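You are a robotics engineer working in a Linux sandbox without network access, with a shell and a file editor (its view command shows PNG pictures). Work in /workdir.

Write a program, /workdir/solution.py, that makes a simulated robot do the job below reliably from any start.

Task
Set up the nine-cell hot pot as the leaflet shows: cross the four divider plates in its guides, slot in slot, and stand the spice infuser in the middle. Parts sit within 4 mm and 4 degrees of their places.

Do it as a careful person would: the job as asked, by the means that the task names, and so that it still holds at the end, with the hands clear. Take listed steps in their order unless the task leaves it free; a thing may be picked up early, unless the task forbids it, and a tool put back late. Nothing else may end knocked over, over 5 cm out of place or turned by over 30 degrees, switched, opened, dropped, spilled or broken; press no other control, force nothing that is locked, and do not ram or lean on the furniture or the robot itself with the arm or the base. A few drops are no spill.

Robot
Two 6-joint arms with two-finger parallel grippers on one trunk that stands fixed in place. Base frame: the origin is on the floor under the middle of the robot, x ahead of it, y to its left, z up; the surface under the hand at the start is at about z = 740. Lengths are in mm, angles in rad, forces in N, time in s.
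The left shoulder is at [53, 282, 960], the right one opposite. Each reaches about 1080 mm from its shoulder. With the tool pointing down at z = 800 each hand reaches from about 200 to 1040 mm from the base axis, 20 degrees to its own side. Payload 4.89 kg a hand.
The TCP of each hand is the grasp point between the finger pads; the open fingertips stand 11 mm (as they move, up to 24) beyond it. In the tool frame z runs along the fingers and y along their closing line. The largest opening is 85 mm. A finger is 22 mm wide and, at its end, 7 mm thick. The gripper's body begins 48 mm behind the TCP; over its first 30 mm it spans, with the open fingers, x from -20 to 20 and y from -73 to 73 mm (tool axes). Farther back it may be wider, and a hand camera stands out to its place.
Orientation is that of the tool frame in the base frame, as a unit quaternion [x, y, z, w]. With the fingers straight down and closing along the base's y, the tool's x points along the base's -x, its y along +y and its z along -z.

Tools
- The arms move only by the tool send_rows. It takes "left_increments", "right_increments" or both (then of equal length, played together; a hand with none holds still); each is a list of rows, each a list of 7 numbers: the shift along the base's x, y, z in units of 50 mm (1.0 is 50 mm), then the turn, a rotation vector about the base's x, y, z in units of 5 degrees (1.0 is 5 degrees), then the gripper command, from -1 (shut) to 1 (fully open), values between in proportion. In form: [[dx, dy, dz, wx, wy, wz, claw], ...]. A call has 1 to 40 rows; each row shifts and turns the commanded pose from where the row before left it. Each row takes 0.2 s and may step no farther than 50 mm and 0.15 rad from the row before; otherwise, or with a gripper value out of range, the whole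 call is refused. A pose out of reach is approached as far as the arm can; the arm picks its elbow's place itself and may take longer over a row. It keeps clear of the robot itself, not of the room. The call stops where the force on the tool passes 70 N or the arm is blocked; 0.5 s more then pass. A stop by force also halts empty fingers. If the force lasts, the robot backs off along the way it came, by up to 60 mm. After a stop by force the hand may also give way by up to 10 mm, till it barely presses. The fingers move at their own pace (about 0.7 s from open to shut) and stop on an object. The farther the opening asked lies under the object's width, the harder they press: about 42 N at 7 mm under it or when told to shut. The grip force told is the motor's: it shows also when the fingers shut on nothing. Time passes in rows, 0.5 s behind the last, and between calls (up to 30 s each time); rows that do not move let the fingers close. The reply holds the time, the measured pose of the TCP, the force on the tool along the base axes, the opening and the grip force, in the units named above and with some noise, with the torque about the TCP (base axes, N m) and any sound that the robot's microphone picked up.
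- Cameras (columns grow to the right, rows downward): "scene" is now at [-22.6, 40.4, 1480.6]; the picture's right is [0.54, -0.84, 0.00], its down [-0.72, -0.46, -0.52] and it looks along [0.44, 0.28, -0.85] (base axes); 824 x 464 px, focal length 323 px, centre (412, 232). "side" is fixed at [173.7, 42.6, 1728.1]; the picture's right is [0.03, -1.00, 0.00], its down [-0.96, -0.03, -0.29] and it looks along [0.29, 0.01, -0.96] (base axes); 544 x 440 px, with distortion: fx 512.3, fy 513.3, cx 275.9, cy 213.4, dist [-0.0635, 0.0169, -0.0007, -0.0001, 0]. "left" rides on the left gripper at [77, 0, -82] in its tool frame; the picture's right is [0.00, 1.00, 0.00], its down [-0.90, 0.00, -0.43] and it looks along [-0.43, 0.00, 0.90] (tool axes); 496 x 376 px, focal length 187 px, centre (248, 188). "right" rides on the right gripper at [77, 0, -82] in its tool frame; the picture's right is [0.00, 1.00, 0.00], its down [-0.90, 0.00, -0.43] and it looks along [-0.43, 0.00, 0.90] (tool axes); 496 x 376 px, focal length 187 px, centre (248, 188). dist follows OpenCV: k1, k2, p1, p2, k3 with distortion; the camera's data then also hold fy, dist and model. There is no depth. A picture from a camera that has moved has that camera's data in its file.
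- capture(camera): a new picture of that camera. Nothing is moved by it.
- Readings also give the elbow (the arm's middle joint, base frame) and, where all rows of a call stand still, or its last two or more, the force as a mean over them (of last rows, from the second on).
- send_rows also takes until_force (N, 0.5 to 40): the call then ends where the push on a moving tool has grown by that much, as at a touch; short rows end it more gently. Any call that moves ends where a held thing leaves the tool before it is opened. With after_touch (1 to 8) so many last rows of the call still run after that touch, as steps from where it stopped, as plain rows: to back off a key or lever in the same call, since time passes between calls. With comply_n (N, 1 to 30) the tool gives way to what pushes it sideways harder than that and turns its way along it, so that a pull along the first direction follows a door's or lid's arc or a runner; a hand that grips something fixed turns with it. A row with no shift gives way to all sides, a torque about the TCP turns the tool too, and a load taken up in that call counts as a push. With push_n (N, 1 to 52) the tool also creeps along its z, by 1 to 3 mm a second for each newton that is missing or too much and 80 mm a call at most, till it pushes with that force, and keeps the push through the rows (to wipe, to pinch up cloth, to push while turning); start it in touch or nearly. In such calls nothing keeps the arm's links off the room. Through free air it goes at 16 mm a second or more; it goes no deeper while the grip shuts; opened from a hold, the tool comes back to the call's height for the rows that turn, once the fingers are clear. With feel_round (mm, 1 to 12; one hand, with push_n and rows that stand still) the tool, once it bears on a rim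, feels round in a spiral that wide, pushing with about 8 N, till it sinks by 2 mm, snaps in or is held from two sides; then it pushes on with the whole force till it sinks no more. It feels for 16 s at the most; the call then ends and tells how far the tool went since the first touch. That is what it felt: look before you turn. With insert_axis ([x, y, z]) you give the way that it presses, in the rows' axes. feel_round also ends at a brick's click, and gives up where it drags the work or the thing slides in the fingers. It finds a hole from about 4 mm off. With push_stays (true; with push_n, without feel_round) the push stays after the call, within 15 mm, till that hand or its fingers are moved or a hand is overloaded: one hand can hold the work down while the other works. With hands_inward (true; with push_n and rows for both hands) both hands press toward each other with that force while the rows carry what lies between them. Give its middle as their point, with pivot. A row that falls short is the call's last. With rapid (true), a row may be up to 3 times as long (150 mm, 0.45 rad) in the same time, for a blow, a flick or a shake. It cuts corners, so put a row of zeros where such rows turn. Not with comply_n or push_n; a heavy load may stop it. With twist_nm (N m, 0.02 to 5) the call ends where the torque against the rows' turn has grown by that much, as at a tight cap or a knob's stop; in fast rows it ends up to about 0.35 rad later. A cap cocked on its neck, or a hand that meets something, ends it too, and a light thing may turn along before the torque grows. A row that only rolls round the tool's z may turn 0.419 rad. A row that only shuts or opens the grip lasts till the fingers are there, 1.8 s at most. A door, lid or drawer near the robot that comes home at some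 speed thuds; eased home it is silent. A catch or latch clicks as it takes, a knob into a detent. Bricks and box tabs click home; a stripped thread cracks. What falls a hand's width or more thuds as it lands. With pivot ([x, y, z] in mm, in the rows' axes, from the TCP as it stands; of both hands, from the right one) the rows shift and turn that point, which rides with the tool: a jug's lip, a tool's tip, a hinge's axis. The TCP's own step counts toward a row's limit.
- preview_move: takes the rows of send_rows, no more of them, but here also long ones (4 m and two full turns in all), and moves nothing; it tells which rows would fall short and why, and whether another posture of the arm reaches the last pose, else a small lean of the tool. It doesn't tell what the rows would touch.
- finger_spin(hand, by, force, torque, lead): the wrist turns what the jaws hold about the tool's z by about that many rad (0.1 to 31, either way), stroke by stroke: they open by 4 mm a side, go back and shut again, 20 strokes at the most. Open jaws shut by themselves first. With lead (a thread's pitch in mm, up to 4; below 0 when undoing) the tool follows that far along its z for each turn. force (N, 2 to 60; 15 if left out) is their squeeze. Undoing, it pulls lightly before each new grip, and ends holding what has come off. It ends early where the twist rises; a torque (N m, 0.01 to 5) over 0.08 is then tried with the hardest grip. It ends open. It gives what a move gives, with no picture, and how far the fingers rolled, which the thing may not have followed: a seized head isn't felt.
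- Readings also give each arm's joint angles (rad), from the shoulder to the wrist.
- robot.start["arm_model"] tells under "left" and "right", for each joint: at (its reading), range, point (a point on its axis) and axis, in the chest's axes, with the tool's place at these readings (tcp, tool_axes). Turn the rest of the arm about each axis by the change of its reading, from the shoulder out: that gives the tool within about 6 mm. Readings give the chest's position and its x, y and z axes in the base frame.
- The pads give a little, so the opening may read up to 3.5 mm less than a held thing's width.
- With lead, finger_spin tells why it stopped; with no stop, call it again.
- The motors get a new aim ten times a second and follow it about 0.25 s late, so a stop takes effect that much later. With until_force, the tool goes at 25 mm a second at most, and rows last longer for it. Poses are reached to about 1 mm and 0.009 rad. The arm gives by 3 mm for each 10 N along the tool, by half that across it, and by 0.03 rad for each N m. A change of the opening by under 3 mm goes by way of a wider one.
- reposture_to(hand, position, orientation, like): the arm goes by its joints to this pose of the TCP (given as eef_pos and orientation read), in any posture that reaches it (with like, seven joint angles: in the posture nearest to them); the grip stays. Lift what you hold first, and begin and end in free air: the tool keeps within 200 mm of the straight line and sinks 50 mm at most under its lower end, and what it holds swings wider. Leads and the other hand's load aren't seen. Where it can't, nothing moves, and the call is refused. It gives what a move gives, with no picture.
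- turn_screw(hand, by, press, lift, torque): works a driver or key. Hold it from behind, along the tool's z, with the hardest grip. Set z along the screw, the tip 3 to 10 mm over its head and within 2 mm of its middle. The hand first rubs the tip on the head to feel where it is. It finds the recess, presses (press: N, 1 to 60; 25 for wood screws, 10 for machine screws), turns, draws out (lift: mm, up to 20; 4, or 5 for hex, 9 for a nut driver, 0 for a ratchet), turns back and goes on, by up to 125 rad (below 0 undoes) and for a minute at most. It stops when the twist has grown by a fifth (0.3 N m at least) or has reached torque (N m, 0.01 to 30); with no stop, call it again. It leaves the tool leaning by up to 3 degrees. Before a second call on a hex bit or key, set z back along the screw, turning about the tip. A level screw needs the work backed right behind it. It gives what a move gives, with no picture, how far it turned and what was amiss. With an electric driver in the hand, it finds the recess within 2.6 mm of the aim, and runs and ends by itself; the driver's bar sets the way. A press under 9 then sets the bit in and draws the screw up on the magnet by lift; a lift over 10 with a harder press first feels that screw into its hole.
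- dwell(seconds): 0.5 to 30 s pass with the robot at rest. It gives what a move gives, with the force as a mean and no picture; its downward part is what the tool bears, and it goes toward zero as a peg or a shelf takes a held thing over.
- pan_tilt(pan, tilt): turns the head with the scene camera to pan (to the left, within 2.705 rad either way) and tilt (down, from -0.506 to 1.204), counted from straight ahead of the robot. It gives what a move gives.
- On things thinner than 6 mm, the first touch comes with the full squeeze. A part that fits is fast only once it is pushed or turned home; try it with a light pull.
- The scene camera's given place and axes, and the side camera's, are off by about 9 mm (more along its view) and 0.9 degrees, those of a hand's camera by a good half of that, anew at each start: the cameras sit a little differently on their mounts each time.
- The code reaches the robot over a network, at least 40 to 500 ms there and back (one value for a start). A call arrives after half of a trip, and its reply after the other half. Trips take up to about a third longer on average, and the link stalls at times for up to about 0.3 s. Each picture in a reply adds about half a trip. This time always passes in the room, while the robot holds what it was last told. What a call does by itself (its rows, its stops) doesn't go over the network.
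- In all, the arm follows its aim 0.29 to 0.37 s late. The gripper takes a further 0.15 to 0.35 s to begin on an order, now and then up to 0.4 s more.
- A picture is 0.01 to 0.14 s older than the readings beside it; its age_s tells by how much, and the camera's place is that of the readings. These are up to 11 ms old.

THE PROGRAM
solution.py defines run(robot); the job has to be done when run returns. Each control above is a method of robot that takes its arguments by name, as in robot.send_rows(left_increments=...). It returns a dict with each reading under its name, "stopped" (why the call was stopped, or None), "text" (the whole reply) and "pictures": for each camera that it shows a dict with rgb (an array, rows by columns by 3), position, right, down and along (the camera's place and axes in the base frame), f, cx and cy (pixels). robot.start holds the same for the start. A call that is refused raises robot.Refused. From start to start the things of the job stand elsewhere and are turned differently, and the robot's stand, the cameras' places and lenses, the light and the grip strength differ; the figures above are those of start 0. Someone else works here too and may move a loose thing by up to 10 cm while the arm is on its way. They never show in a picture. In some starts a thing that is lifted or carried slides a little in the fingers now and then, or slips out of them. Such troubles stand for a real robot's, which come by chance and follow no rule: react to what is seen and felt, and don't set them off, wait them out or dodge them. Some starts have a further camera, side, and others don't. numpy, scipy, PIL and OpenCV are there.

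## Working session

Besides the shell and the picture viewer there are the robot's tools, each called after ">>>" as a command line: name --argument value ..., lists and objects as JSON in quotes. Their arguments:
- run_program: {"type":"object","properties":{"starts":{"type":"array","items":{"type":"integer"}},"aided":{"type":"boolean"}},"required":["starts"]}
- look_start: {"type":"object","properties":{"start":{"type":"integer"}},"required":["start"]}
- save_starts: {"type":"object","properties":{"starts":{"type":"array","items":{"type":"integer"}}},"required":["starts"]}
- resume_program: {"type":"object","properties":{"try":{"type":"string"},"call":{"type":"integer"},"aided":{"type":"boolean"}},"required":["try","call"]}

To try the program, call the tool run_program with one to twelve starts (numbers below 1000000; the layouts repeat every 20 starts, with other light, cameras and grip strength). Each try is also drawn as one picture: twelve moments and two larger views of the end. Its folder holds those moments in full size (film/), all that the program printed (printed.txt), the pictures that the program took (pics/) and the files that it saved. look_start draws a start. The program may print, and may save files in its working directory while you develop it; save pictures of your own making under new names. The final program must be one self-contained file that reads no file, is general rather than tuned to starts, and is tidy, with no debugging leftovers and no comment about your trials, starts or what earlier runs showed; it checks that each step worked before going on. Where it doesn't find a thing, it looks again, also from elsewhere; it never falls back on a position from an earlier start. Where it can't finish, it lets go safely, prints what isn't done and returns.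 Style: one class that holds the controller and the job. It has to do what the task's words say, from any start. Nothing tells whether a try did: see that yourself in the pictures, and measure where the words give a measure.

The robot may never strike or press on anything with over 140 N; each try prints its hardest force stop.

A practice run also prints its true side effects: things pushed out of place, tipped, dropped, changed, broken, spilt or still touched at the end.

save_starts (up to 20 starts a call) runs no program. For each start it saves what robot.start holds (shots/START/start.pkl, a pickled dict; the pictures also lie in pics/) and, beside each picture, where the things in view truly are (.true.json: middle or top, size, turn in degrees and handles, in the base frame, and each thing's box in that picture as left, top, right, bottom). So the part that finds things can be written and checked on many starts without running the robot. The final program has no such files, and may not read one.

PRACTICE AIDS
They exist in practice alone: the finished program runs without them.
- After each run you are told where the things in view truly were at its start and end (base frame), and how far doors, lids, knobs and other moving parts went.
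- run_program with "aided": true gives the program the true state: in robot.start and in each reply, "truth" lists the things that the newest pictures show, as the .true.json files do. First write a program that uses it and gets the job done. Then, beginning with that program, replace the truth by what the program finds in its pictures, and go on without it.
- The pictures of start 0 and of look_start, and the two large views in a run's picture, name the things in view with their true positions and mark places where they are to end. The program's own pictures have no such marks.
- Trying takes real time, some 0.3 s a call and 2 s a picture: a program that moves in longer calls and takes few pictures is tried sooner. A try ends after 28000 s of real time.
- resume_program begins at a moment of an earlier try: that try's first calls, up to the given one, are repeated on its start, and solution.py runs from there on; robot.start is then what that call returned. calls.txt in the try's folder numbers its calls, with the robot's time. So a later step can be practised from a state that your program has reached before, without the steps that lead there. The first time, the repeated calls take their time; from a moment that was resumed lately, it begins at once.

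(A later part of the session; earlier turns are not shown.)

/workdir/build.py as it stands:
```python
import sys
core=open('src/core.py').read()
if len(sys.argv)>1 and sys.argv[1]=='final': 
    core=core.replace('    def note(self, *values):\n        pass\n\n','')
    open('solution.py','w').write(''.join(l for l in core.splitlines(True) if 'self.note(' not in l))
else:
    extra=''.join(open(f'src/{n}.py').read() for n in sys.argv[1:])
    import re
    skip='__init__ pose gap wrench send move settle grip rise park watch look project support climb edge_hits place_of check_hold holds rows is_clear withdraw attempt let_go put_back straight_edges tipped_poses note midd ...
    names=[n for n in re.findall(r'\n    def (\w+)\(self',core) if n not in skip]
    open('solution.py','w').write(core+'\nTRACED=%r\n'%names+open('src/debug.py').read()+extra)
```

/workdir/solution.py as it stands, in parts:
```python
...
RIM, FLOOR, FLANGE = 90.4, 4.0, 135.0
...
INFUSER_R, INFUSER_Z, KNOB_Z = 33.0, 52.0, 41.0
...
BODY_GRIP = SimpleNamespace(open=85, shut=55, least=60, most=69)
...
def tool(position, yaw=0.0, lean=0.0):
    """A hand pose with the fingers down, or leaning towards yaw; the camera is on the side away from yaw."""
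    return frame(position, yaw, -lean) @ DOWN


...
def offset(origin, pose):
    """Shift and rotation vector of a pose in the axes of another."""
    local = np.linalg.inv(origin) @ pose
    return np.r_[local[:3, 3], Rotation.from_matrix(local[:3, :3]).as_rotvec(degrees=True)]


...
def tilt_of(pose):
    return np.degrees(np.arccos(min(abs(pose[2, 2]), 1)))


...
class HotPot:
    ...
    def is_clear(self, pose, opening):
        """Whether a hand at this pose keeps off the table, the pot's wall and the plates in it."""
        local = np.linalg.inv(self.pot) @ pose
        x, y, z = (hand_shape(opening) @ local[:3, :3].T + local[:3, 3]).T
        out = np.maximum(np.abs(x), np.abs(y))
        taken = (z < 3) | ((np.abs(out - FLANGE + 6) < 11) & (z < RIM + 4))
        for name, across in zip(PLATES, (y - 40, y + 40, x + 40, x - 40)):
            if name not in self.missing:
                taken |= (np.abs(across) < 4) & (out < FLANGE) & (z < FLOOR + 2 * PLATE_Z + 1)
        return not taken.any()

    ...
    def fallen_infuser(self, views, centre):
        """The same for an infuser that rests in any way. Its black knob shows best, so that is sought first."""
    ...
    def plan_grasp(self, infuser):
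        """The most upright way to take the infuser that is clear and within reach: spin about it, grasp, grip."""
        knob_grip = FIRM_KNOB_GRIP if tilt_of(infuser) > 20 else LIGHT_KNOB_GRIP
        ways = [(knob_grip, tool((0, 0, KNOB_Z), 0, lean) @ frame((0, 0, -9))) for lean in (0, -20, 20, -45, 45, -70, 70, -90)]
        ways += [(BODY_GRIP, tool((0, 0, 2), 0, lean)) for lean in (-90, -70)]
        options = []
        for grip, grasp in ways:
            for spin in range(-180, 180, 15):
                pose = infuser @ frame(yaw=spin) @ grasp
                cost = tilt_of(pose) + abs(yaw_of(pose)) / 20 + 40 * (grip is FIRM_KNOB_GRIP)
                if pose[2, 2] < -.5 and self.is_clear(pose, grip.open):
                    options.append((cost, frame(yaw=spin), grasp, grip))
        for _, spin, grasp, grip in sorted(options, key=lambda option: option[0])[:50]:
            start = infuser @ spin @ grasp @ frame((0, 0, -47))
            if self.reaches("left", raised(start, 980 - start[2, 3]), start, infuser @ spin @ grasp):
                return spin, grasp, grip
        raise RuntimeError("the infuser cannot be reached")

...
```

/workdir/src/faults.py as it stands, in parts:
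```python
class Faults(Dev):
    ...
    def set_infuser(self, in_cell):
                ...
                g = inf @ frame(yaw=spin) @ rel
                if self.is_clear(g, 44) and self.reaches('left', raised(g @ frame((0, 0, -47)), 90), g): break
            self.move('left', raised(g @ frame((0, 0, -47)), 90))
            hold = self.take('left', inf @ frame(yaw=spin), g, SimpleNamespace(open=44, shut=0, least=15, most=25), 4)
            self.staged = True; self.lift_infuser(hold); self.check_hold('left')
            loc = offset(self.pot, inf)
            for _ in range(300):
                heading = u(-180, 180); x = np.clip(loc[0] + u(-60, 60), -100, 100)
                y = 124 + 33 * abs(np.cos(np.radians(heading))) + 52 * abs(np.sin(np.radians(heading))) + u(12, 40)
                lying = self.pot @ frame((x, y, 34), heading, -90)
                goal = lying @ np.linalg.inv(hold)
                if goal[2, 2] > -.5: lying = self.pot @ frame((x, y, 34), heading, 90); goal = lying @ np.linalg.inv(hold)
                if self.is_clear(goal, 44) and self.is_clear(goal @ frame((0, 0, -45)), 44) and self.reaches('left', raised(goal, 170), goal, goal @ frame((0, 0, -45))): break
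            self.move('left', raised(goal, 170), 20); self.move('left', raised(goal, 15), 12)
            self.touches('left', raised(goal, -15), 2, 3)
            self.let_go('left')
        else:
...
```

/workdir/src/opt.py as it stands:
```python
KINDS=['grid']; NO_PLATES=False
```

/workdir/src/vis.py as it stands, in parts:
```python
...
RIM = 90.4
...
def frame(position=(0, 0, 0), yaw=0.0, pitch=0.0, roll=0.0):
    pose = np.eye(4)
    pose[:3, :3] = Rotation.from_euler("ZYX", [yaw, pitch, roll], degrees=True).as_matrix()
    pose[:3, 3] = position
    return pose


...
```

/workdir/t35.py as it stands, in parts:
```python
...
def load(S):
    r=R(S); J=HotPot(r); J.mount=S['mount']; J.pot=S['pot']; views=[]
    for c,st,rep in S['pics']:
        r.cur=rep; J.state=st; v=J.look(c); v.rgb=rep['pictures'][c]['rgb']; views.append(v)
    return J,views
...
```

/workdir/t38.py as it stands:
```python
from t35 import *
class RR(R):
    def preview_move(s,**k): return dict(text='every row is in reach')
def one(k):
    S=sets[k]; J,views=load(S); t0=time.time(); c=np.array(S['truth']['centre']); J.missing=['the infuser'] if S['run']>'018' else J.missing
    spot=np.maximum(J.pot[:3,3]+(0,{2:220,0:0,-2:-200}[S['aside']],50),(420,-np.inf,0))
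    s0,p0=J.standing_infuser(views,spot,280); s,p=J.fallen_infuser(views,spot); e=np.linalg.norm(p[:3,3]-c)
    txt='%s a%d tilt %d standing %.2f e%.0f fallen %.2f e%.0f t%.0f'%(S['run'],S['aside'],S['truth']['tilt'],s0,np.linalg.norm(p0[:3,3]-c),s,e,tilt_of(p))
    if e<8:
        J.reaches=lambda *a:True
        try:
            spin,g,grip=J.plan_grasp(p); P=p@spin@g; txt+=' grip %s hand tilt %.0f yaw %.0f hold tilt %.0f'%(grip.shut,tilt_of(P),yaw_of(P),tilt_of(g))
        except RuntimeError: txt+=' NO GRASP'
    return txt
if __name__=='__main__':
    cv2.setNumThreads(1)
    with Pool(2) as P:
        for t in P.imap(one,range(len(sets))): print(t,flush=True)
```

View /workdir/tmp/last.png

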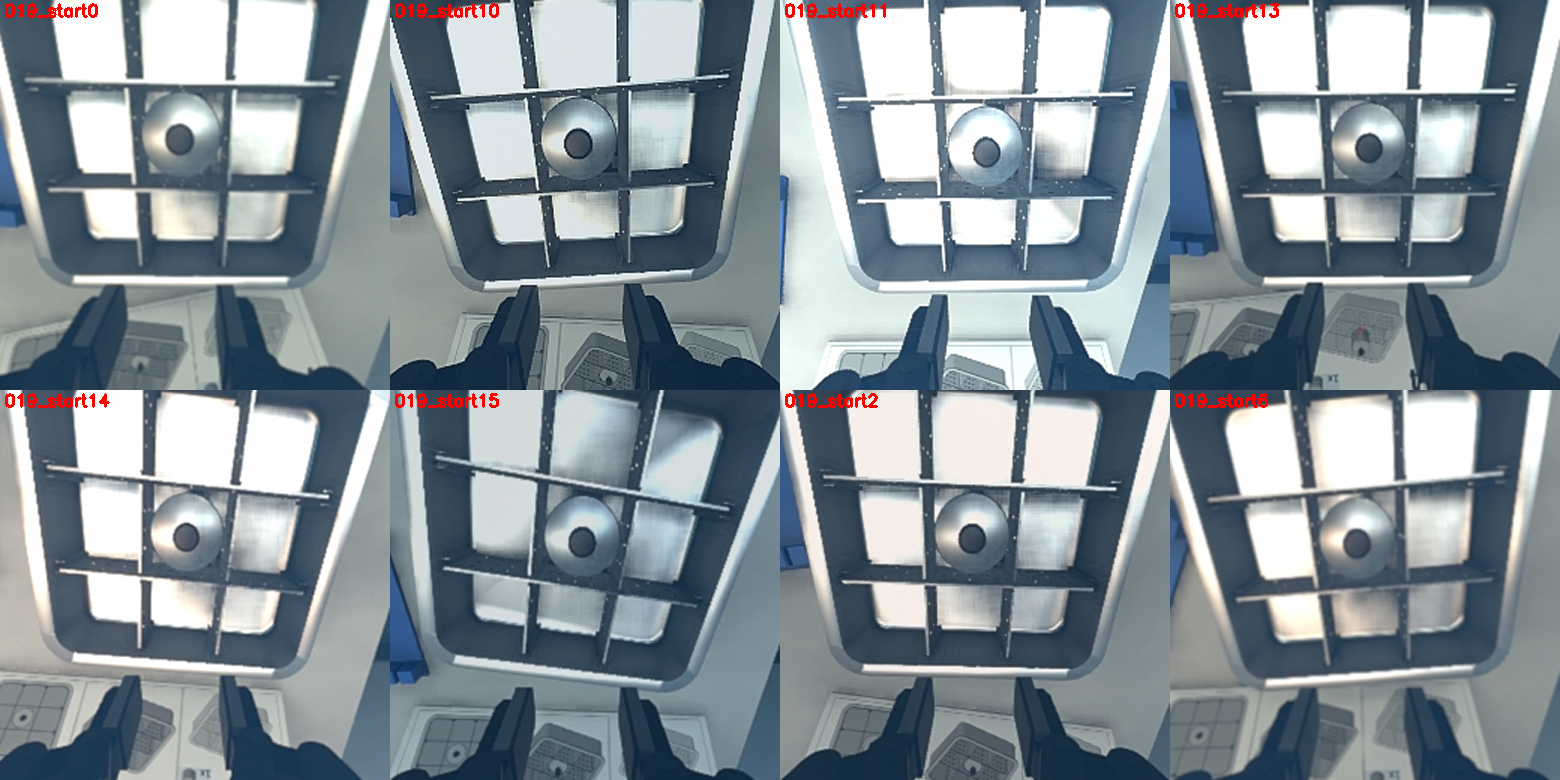

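```bash
cd /workdir && cat > t39.py <<'E'
from t35 import *
S=[s for s in sets if s['run']=='017_start9'][0]; J,views=load(S)
s,p=J.fallen_infuser(views,J.pot[:3,3]+(0,220,50)); print(offset(J.pot,p), offset(J.pot,p@frame((0,0,41))))
J.reaches=lambda *a:True
# map of graspability: distance from pot centre x heading
for y in (158,165,172,180,190,200):
    row=''
    for h in range(0,360,20):
        if y<122+33*abs(np.cos(np.radians(h)))+ (52 if np.sin(np.radians(h))<0 else 52)*abs(np.sin(np.radians(h)))*.9: row+='   .   '; continue
        p=J.pot@frame((0,y,33),h,90)
        try: sp,g,grip=J.plan_grasp(p); row+=' %s%2.0f/%2.0f'%('B' if grip is BODY_GRIP else 'K',tilt_of(p@sp@g),tilt_of(g))
        except RuntimeError: row+='  ---  '
    print(y,row)
E
python t39.py
```

```text
[  8.59 173.71  33.43  20.13 -86.18   2.41] [-31.06 163.33  34.5   20.13 -86.18   2.41]
158   ---     .      .      .      .      .      .      .      .     ---     .      .      .      .      .      .      .      .   
165   ---     .      .      .      .      .      .      .      .     ---     .      .      .      .      .      .      .      .   
172  K36/70 K15/90   .      .      .      .      .      .    K15/90 K30/90  ---     .      .      .      .      .      .     ---  
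180  K36/70 K15/90 K15/90 B15/90 B 0/90 B 0/90 B15/90 K15/90 K15/90 K30/90  ---    ---    ---    ---    ---    ---    ---    ---  
190  K15/90 K15/90 B25/70 B15/90 B 0/90 B 0/90 B15/90 B25/70 K15/90 K15/90 K30/90  ---    ---    ---    ---    ---    ---   K30/90
200  K15/90 B25/70 B15/90 B 0/90 B 0/90 B 0/90 B 0/90 B15/90 B25/70 K15/90 K15/90 K45/90  ---    ---    ---    ---   K45/90 K15/90
```

```bash
cd /workdir && python - <<'E'
s=open('src/core.py').read()
def rep(a,b,n=1):
    global s
    assert s.count(a)==n,(a,s.count(a)); s=s.replace(a,b)
rep("taken = (z < 3) | ((np.abs(out - FLANGE + 6) < 11) & (z < RIM + 4))","taken = (z < 3) | ((out > 118) & (out < np.where(z > RIM - 16, FLANGE + 5, 128)) & (z < RIM + 4))")
a=s.index('        ways = [(knob_grip'); b=s.index('        options = []')
s=s[:a]+'''        ways = [(knob_grip, KNOB_Z, lean) for lean in (0, -20, 20, -45, 45, -70, 70, -90, 90)]
        ways += [(BODY_GRIP, 2, lean) for lean in (-90, -70)]
'''+s[b:]
rep('''        for grip, grasp in ways:
''','''        for grip, height, lean in ways:
            grasp = tool((0, 0, height), 0, lean) @ frame((0, 0, -9))
''')
rep("(0, -20, 20, -45, 45, -70, 70, -90, 90)","(0, -20, 20, -45, 45, -70, -90)")
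open('src/core.py','w').write(s)
E
python t39.py; timeout 300 python t38.py | grep -E "grip|GRASP" | cut -c1-14,42-
```

```text
[  8.59 173.71  33.43  20.13 -86.18   2.41] [-31.06 163.33  34.5   20.13 -86.18   2.41]
158  K45/90   .      .      .      .      .      .      .      .    K45/90   .      .      .      .      .      .      .      .   
165  K30/90   .      .      .      .      .      .      .      .    K30/90   .      .      .      .      .      .      .      .   
172  K30/90 K15/90   .      .      .      .      .      .    K15/90 K30/90  ---     .      .      .      .      .      .     ---  
180  K30/90 K15/90 B30/90 B15/90 B 0/90 B 0/90 B15/90 B30/90 K15/90 K30/90 K45/90  ---    ---   B 0/90 B 0/90  ---    ---   K45/90
190  B30/90 B30/90 B25/70 B15/90 B 0/90 B 0/90 B15/90 B25/70 B30/90 B30/90 B30/90 B30/90  ---   B 0/90 B 0/90  ---   B30/90 B30/90
200  B15/90 B15/90 B15/90 B 0/90 B 0/90 B 0/90 B 0/90 B15/90 B15/90 B15/90 B15/90 B15/90 B 0/90 B 0/90 B 0/90 B 0/90 B15/90 B15/90
017_start0 a2 fallen 0.64 e4 t88 grip 55 hand tilt 7 yaw -110 hold tilt 90
017_start1 a2 fallen 0.76 e1 t87 grip 55 hand tilt 3 yaw -141 hold tilt 90
017_start1 a2 fallen 0.74 e2 t88 grip 55 hand tilt 2 yaw -49 hold tilt 90
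017_start1 a2 fallen 0.68 e1 t88 grip 55 hand tilt 5 yaw -82 hold tilt 90
017_start1 a2 fallen 0.63 e1 t87 grip 55 hand tilt 12 yaw -137 hold tilt 90
017_start5 a2 fallen 0.79 e1 t88 grip 55 hand tilt 2 yaw -133 hold tilt 90
017_start6 a2 fallen 0.58 e1 t87 grip 55 hand tilt 8 yaw -115 hold tilt 90
017_start8 a2 fallen 0.82 e1 t86 grip 55 hand tilt 16 yaw 202 hold tilt 90
017_start9 a2 fallen 0.70 e2 t89 grip 13 hand tilt 40 yaw 16 hold tilt 90
018_start0 a0 allen 0.70 e1 t48 grip 55 hand tilt 22 yaw 90 hold tilt 70
018_start10 a2llen 0.71 e2 t0 grip 17.2 hand tilt 0 yaw -0 hold tilt 0
018_start11 a0fallen 0.80 e1 t48 grip 55 hand tilt 23 yaw 89 hold tilt 70
018_start13 a2 fallen 0.65 e2 t11 grip 17.2 hand tilt 11 yaw 1 hold tilt 0
018_start13 a0 fallen 0.82 e1 t12 grip 17.2 hand tilt 8 yaw 90 hold tilt 20
018_start13 a2 fallen 0.62 e1 t11 grip 17.2 hand tilt 11 yaw 0 hold tilt 0
018_start13 a0 fallen 0.81 e1 t12 grip 17.2 hand tilt 12 yaw -0 hold tilt 0
018_start14 a2fallen 0.79 e2 t0 grip 17.2 hand tilt 0 yaw -0 hold tilt 0
018_start14 a0fallen 0.68 e1 t0 grip 17.2 hand tilt 0 yaw -0 hold tilt 0
018_start14 a2fallen 0.76 e2 t0 grip 17.2 hand tilt 0 yaw 0 hold tilt 0
018_start14 a0fallen 0.66 e1 t0 grip 17.2 hand tilt 0 yaw 0 hold tilt 0
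018_start15 a0 fallen 0.64 e2 t73 grip 13 hand tilt 18 yaw 171 hold tilt 90
018_start2 a2 allen 0.75 e2 t47 grip 55 hand tilt 24 yaw -89 hold tilt 70
018_start6 a0 allen 0.65 e3 t71 grip 13 hand tilt 19 yaw 93 hold tilt 90
```

```bash
cd /workdir && echo "KINDS=['near','lying','lying','lying']; NO_PLATES=True" > src/opt.py; sed -i 's/+ u(12, 40)/+ u(2, 35)/' src/faults.py; python build.py faults opt
```

```text
(no output)
```

>>> run_program --starts '[6,10,11,12,13,14,15,16,17,18]' --aided true

```text
start 6: the program ran to its end; ended at 699 s after 296 calls; force stops 0; side effects: hp basket on the floor; picture: runs/020_start6/film.png
truly, at the start (base frame, mm): square pot middle [495.0, 179.0, 785.0], turned -86.0 degrees; divider plate middle [544.0, -57.0, 792.0], turned -30.0 degrees; divider plate middle [526.0, -88.0, 792.0], turned -30.0 degrees; divider plate middle [508.0, -119.0, 792.0], turned -30.0 degrees; divider plate middle [489.0, -150.0, 792.0], turned -30.0 degrees; spice infuser middle [494.0, 382.0, 792.0], turned 160.0 degrees; plate holder middle [517.0, -102.0, 758.0], turned -120.0 degrees; leaflet middle [781.0, 114.0, 873.0], turned -88.0 degrees; test key middle [492.0, -490.0, 811.0], slid to -0.0 (shut 0.0, open 3.0)
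truly, at the end (base frame, mm): square pot middle [495.0, 179.0, 785.0], turned -86.0 degrees; divider plate middle [544.0, -57.0, 792.0], turned -30.0 degrees; divider plate middle [526.0, -88.0, 792.0], turned -30.0 degrees; divider plate middle [508.0, -119.0, 792.0], turned -30.0 degrees; divider plate middle [489.0, -150.0, 792.0], turned -30.0 degrees; spice infuser middle [506.0, 238.0, 33.0], turned 178.0 degrees; test key middle [492.0, -490.0, 811.0], slid to -0.0 (shut 0.0, open 3.0); plate holder middle [517.0, -102.0, 758.0], turned -120.0 degrees; blue lane button middle [521.0, -644.0, 764.0], turned -90.0 degrees; leaflet middle [835.0, -520.0, 873.0], turned -90.0 degrees
truly, parts that move: test key slides from 0 (shut) to 3 (open) mm: -0 at the start, -0 to -0 on the way, -0 at the end
SETBACK call 46 the left hand does not hold the part~
SETBACK call 112 the left arm stopped: stopped in row 10 ~ the held thing left the tool; th
SETBACK call 148 the infuser was not found~
SETBACK call 181 the infuser was not found~
SETBACK call 221 the infuser is no longer where it was se~
SETBACK call 256 the infuser was not found~
SETBACK call 289 the infuser was not found~
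Not done: the infuser (the infuser was not found)

start 10: the program ran to its end; ended at 294 s after 136 calls; force stops 0; side effects: none; picture: runs/020_start10/film.png
truly, at the start (base frame, mm): square pot middle [402.0, 160.0, 785.0], turned -86.0 degrees; divider plate middle [391.0, -45.0, 792.0], turned -9.0 degrees; divider plate middle [386.0, -80.0, 792.0], turned -9.0 degrees; divider plate middle [380.0, -116.0, 792.0], turned -9.0 degrees; divider plate middle [375.0, -151.0, 792.0], turned -9.0 degrees; spice infuser middle [346.0, 383.0, 792.0], turned -77.0 degrees; leaflet middle [744.0, 192.0, 873.0], turned -94.0 degrees; plate holder middle [383.0, -97.0, 758.0], turned -99.0 degrees; test key middle [442.0, -490.0, 811.0], slid to -0.0 (shut 0.0, open 3.0); leaflet middle [785.0, -520.0, 873.0], turned -90.0 degrees
truly, at the end (base frame, mm): square pot middle [402.0, 160.0, 785.0], turned -86.0 degrees; divider plate middle [391.0, -45.0, 792.0], turned -9.0 degrees; divider plate middle [386.0, -80.0, 792.0], turned -9.0 degrees; divider plate middle [380.0, -116.0, 792.0], turned -9.0 degrees; divider plate middle [375.0, -151.0, 792.0], turned -9.0 degrees; spice infuser middle [403.0, 159.0, 796.0], turned -44.0 degrees; test key middle [442.0, -490.0, 811.0], slid to -0.0 (shut 0.0, open 3.0); leaflet middle [785.0, -520.0, 873.0], turned -90.0 degrees; blue lane button middle [471.0, -644.0, 764.0], turned -90.0 degrees
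truly, parts that move: test key slides from 0 (shut) to 3 (open) mm: -0 at the start, -0 to -0 on the way, -0 at the end
STAGED lying call 58 -81 204 [([301.0, 365.0, 773.0], 143.0, 89)]
The hot pot is set up.

start 11: the program ran to its end; ended at 210 s after 110 calls; force stops 0; side effects: none; picture: runs/020_start11/film.png
truly, at the start (base frame, mm): square pot middle [403.0, 174.0, 785.0], turned 91.0 degrees; divider plate middle [524.0, -100.0, 792.0], turned -19.0 degrees; divider plate middle [512.0, -134.0, 792.0], turned -19.0 degrees; divider plate middle [501.0, -168.0, 792.0], turned -19.0 degrees; divider plate middle [489.0, -203.0, 792.0], turned -19.0 degrees; spice infuser middle [377.0, 367.0, 792.0], turned 80.0 degrees; plate holder middle [507.0, -150.0, 758.0], turned -109.0 degrees; leaflet middle [778.0, 153.0, 873.0], turned -89.0 degrees
truly, at the end (base frame, mm): square pot middle [403.0, 174.0, 785.0], turned 91.0 degrees; divider plate middle [524.0, -100.0, 792.0], turned -19.0 degrees; divider plate middle [512.0, -134.0, 792.0], turned -19.0 degrees; divider plate middle [501.0, -168.0, 792.0], turned -19.0 degrees; divider plate middle [489.0, -203.0, 792.0], turned -19.0 degrees; spice infuser middle [402.0, 174.0, 796.0], turned 171.0 degrees; test key middle [492.0, -540.0, 811.0], slid to -0.0 (shut 0.0, open 3.0); plate holder middle [507.0, -150.0, 758.0], turned -109.0 degrees
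truly, parts that move: test key slides from 0 (shut) to 3 (open) mm: -0 at the start, -0 to -0 on the way, -0 at the end
STAGED near call 63 -75 176 [([324.0, 349.0, 792.0], 171.0, 0)]
The hot pot is set up.

start 12: the program ran to its end; ended at 346 s after 183 calls; force stops 0; side effects: none; picture: runs/020_start12/film.png
truly, at the start (base frame, mm): square pot middle [445.0, 174.0, 785.0], turned -90.0 degrees; divider plate middle [381.0, -25.0, 792.0], turned -4.0 degrees; divider plate middle [378.0, -61.0, 792.0], turned -4.0 degrees; divider plate middle [376.0, -97.0, 792.0], turned -4.0 degrees; divider plate middle [374.0, -133.0, 792.0], turned -4.0 degrees; spice infuser middle [334.0, 384.0, 792.0], turned -80.0 degrees; leaflet middle [710.0, 164.0, 873.0], turned -92.0 degrees; plate holder middle [377.0, -78.0, 758.0], turned -94.0 degrees; test key middle [442.0, -490.0, 811.0], slid to -0.0 (shut 0.0, open 3.0)
truly, at the end (base frame, mm): square pot middle [445.0, 174.0, 785.0], turned -90.0 degrees; divider plate middle [381.0, -25.0, 792.0], turned -4.0 degrees; divider plate middle [378.0, -61.0, 792.0], turned -4.0 degrees; divider plate middle [376.0, -97.0, 792.0], turned -4.0 degrees; divider plate middle [374.0, -133.0, 792.0], turned -4.0 degrees; spice infuser middle [446.0, 176.0, 796.0], turned -22.0 degrees; test key middle [442.0, -490.0, 811.0], slid to -0.0 (shut 0.0, open 3.0); leaflet middle [785.0, -520.0, 873.0], turned -90.0 degrees; blue lane button middle [471.0, -644.0, 764.0], turned -90.0 degrees
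truly, parts that move: test key slides from 0 (shut) to 3 (open) mm: -0 at the start, -0 to -0 on the way, -0 at the end
STAGED lying call 57 -68 198 [([375.0, 371.0, 772.0], 128.0, 89)]
SETBACK call 110 the infuser is no longer where it was se~
The hot pot is set up.

start 13: the program ran to its end; ended at 231 s after 108 calls; force stops 0; side effects: none; picture: runs/020_start13/film.png
truly, at the start (base frame, mm): square pot middle [438.0, 258.0, 785.0], turned -90.0 degrees; divider plate middle [476.0, 51.0, 792.0], turned -4.0 degrees; divider plate middle [473.0, 15.0, 792.0], turned -4.0 degrees; divider plate middle [470.0, -21.0, 792.0], turned -4.0 degrees; divider plate middle [467.0, -57.0, 792.0], turned -4.0 degrees; spice infuser middle [380.0, 476.0, 792.0], turned 166.0 degrees; plate holder middle [472.0, -2.0, 758.0], turned -94.0 degrees; test key middle [492.0, -390.0, 811.0], slid to -0.0 (shut 0.0, open 3.0); leaflet middle [731.0, 124.0, 873.0], turned -83.0 degrees
truly, at the end (base frame, mm): square pot middle [438.0, 258.0, 785.0], turned -90.0 degrees; divider plate middle [476.0, 51.0, 792.0], turned -4.0 degrees; divider plate middle [473.0, 15.0, 792.0], turned -4.0 degrees; divider plate middle [470.0, -21.0, 792.0], turned -4.0 degrees; divider plate middle [467.0, -57.0, 792.0], turned -4.0 degrees; spice infuser middle [439.0, 256.0, 796.0], turned 137.0 degrees; test key middle [492.0, -390.0, 811.0], slid to -0.0 (shut 0.0, open 3.0); blue lane button middle [521.0, -544.0, 764.0], turned -90.0 degrees; button holder middle [446.0, -570.0, 752.0], turned -90.0 degrees; leaflet middle [835.0, -420.0, 873.0], turned -90.0 degrees
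truly, parts that move: test key slides from 0 (shut) to 3 (open) mm: -0 at the start, -0 to -0 on the way, -0 at the end
SETBACK call 52 the left arm stopped: stopped in row 15 ~ the held thing left the tool; th
The hot pot is set up.

start 14: the program ran to its end; ended at 254 s after 124 calls; force stops 0; side effects: none; picture: runs/020_start14/film.png
truly, at the start (base frame, mm): square pot middle [382.0, 243.0, 785.0], turned -95.0 degrees; divider plate middle [347.0, 0.0, 792.0], turned -16.0 degrees; divider plate middle [337.0, -35.0, 792.0], turned -16.0 degrees; divider plate middle [327.0, -69.0, 792.0], turned -16.0 degrees; divider plate middle [318.0, -104.0, 792.0], turned -16.0 degrees; spice infuser middle [476.0, 446.0, 792.0], turned 97.0 degrees; plate holder middle [333.0, -51.0, 758.0], turned -106.0 degrees; leaflet middle [679.0, 159.0, 873.0], turned -95.0 degrees; test key middle [442.0, -440.0, 811.0], slid to -0.0 (shut 0.0, open 3.0)
truly, at the end (base frame, mm): square pot middle [382.0, 243.0, 785.0], turned -95.0 degrees; divider plate middle [347.0, 0.0, 792.0], turned -16.0 degrees; divider plate middle [337.0, -35.0, 792.0], turned -16.0 degrees; divider plate middle [327.0, -69.0, 792.0], turned -16.0 degrees; divider plate middle [318.0, -104.0, 792.0], turned -16.0 degrees; spice infuser middle [381.0, 242.0, 796.0], turned -176.0 degrees; test key middle [442.0, -440.0, 811.0], slid to -0.0 (shut 0.0, open 3.0); leaflet middle [785.0, -470.0, 873.0], turned -90.0 degrees; blue lane button middle [471.0, -594.0, 764.0], turned -90.0 degrees
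truly, parts that move: test key slides from 0 (shut) to 3 (open) mm: -0 at the start, -0 to -0 on the way, -0 at the end
STAGED near call 59 -34 166 [([366.0, 407.0, 792.0], -176.0, 0)]
SETBACK call 75 the infuser is no longer where it was se~
The hot pot is set up.

start 15: the program ran to its end; ended at 344 s after 171 calls; force stops 0; side effects: none; picture: runs/020_start15/film.png
truly, at the start (base frame, mm): square pot middle [387.0, 189.0, 785.0], turned 172.0 degrees; divider plate middle [477.0, -43.0, 792.0], turned 3.0 degrees; divider plate middle [478.0, -79.0, 792.0], turned 3.0 degrees; divider plate middle [480.0, -115.0, 792.0], turned 3.0 degrees; divider plate middle [482.0, -151.0, 792.0], turned 3.0 degrees; spice infuser middle [384.0, 403.0, 792.0], turned -71.0 degrees; leaflet middle [726.0, 157.0, 873.0], turned -92.0 degrees; plate holder middle [479.0, -96.0, 758.0], turned -87.0 degrees; test key middle [442.0, -490.0, 811.0], slid to -0.0 (shut 0.0, open 3.0)
truly, at the end (base frame, mm): square pot middle [387.0, 189.0, 785.0], turned 172.0 degrees; divider plate middle [477.0, -43.0, 792.0], turned 3.0 degrees; divider plate middle [478.0, -79.0, 792.0], turned 3.0 degrees; divider plate middle [480.0, -115.0, 792.0], turned 3.0 degrees; divider plate middle [482.0, -151.0, 792.0], turned 3.0 degrees; spice infuser middle [387.0, 188.0, 796.0], turned -63.0 degrees; test key middle [442.0, -490.0, 811.0], slid to -0.0 (shut 0.0, open 3.0); leaflet middle [785.0, -520.0, 873.0], turned -90.0 degrees; plate holder middle [479.0, -96.0, 758.0], turned -87.0 degrees; blue lane button middle [471.0, -644.0, 764.0], turned -90.0 degrees
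truly, parts that move: test key slides from 0 (shut) to 3 (open) mm: -0 at the start, -0 to -0 on the way, -0 at the end
SETBACK call 45 the left hand does not hold the part~
STAGED lying call 88 3 199 [([410.0, 380.0, 772.0], -150.0, 89)]
The hot pot is set up.

start 16: the program ran to its end; ended at 209 s after 103 calls; force stops 0; side effects: none; picture: runs/020_start16/film.png
truly, at the start (base frame, mm): square pot middle [447.0, 175.0, 785.0], turned -84.0 degrees; divider plate middle [483.0, -71.0, 792.0], turned -7.0 degrees; divider plate middle [479.0, -107.0, 792.0], turned -7.0 degrees; divider plate middle [475.0, -143.0, 792.0], turned -7.0 degrees; divider plate middle [471.0, -179.0, 792.0], turned -7.0 degrees; spice infuser middle [419.0, 387.0, 792.0], turned 61.0 degrees; leaflet middle [762.0, 122.0, 873.0], turned -94.0 degrees; test key middle [492.0, -490.0, 811.0], slid to -0.0 (shut 0.0, open 3.0); plate holder middle [477.0, -124.0, 758.0], turned -97.0 degrees; leaflet middle [835.0, -520.0, 873.0], turned -90.0 degrees
truly, at the end (base frame, mm): square pot middle [447.0, 175.0, 785.0], turned -84.0 degrees; divider plate middle [483.0, -71.0, 792.0], turned -7.0 degrees; divider plate middle [479.0, -107.0, 792.0], turned -7.0 degrees; divider plate middle [475.0, -143.0, 792.0], turned -7.0 degrees; divider plate middle [471.0, -179.0, 792.0], turned -7.0 degrees; spice infuser middle [447.0, 176.0, 796.0], turned -142.0 degrees; test key middle [492.0, -490.0, 811.0], slid to -0.0 (shut 0.0, open 3.0); plate holder middle [477.0, -124.0, 758.0], turned -97.0 degrees; blue lane button middle [521.0, -644.0, 764.0], turned -90.0 degrees; leaflet middle [835.0, -520.0, 873.0], turned -90.0 degrees
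truly, parts that move: test key slides from 0 (shut) to 3 (open) mm: -0 at the start, -0 to -0 on the way, -0 at the end
STAGED near call 61 16 166 [([446.0, 342.0, 792.0], 158.0, 0)]
The hot pot is set up.

start 17: the program ran to its end; ended at 292 s after 129 calls; force stops 0; side effects: none; picture: runs/020_start17/film.png
truly, at the start (base frame, mm): square pot middle [415.0, 163.0, 785.0], turned -94.0 degrees; divider plate middle [346.0, -47.0, 792.0], turned 16.0 degrees; divider plate middle [356.0, -81.0, 792.0], turned 16.0 degrees; divider plate middle [366.0, -116.0, 792.0], turned 16.0 degrees; divider plate middle [376.0, -151.0, 792.0], turned 16.0 degrees; spice infuser middle [439.0, 369.0, 792.0], turned -161.0 degrees; leaflet middle [695.0, 64.0, 873.0], turned -86.0 degrees; plate holder middle [361.0, -97.0, 758.0], turned -74.0 degrees; test key middle [442.0, -490.0, 811.0], slid to -0.0 (shut 0.0, open 3.0)
truly, at the end (base frame, mm): square pot middle [415.0, 163.0, 785.0], turned -94.0 degrees; divider plate middle [346.0, -47.0, 792.0], turned 16.0 degrees; divider plate middle [356.0, -81.0, 792.0], turned 16.0 degrees; divider plate middle [366.0, -116.0, 792.0], turned 16.0 degrees; divider plate middle [376.0, -151.0, 792.0], turned 16.0 degrees; spice infuser middle [413.0, 162.0, 796.0], turned -128.0 degrees; test key middle [442.0, -490.0, 811.0], slid to -0.0 (shut 0.0, open 3.0); leaflet middle [785.0, -520.0, 873.0], turned -90.0 degrees; blue lane button middle [471.0, -644.0, 764.0], turned -90.0 degrees
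truly, parts that move: test key slides from 0 (shut) to 3 (open) mm: -0 at the start, -0 to -0 on the way, -0 at the end
SETBACK call 45 the left arm stopped: stopped in row 9 (~the held thing left the tool; the
The hot pot is set up.

start 18: the program ran to its end; ended at 304 s after 136 calls; force stops 0; side effects: none; picture: runs/020_start18/film.png
truly, at the start (base frame, mm): square pot middle [516.0, 70.0, 785.0], turned -90.0 degrees; divider plate middle [459.0, -146.0, 792.0], turned 20.0 degrees; divider plate middle [471.0, -180.0, 792.0], turned 20.0 degrees; divider plate middle [483.0, -214.0, 792.0], turned 20.0 degrees; divider plate middle [495.0, -248.0, 792.0], turned 20.0 degrees; spice infuser middle [514.0, 281.0, 792.0], turned 138.0 degrees; test key middle [542.0, -590.0, 811.0], slid to -0.0 (shut 0.0, open 3.0); leaflet middle [808.0, 27.0, 873.0], turned -82.0 degrees; leaflet middle [885.0, -620.0, 873.0], turned -90.0 degrees; plate holder middle [476.0, -196.0, 758.0], turned -70.0 degrees
truly, at the end (base frame, mm): square pot middle [516.0, 70.0, 785.0], turned -90.0 degrees; divider plate middle [459.0, -146.0, 792.0], turned 20.0 degrees; divider plate middle [471.0, -180.0, 792.0], turned 20.0 degrees; divider plate middle [483.0, -214.0, 792.0], turned 20.0 degrees; divider plate middle [495.0, -248.0, 792.0], turned 20.0 degrees; spice infuser middle [516.0, 69.0, 796.0], turned -139.0 degrees; test key middle [542.0, -590.0, 811.0], slid to -0.0 (shut 0.0, open 3.0); plate holder middle [476.0, -196.0, 758.0], turned -70.0 degrees
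truly, parts that move: test key slides from 0 (shut) to 3 (open) mm: -0 at the start, -0 to -0 on the way, -0 at the end
STAGED lying call 57 6 188 [([522.0, 252.0, 773.0], -53.0, 89)]
The hot pot is set up.
```

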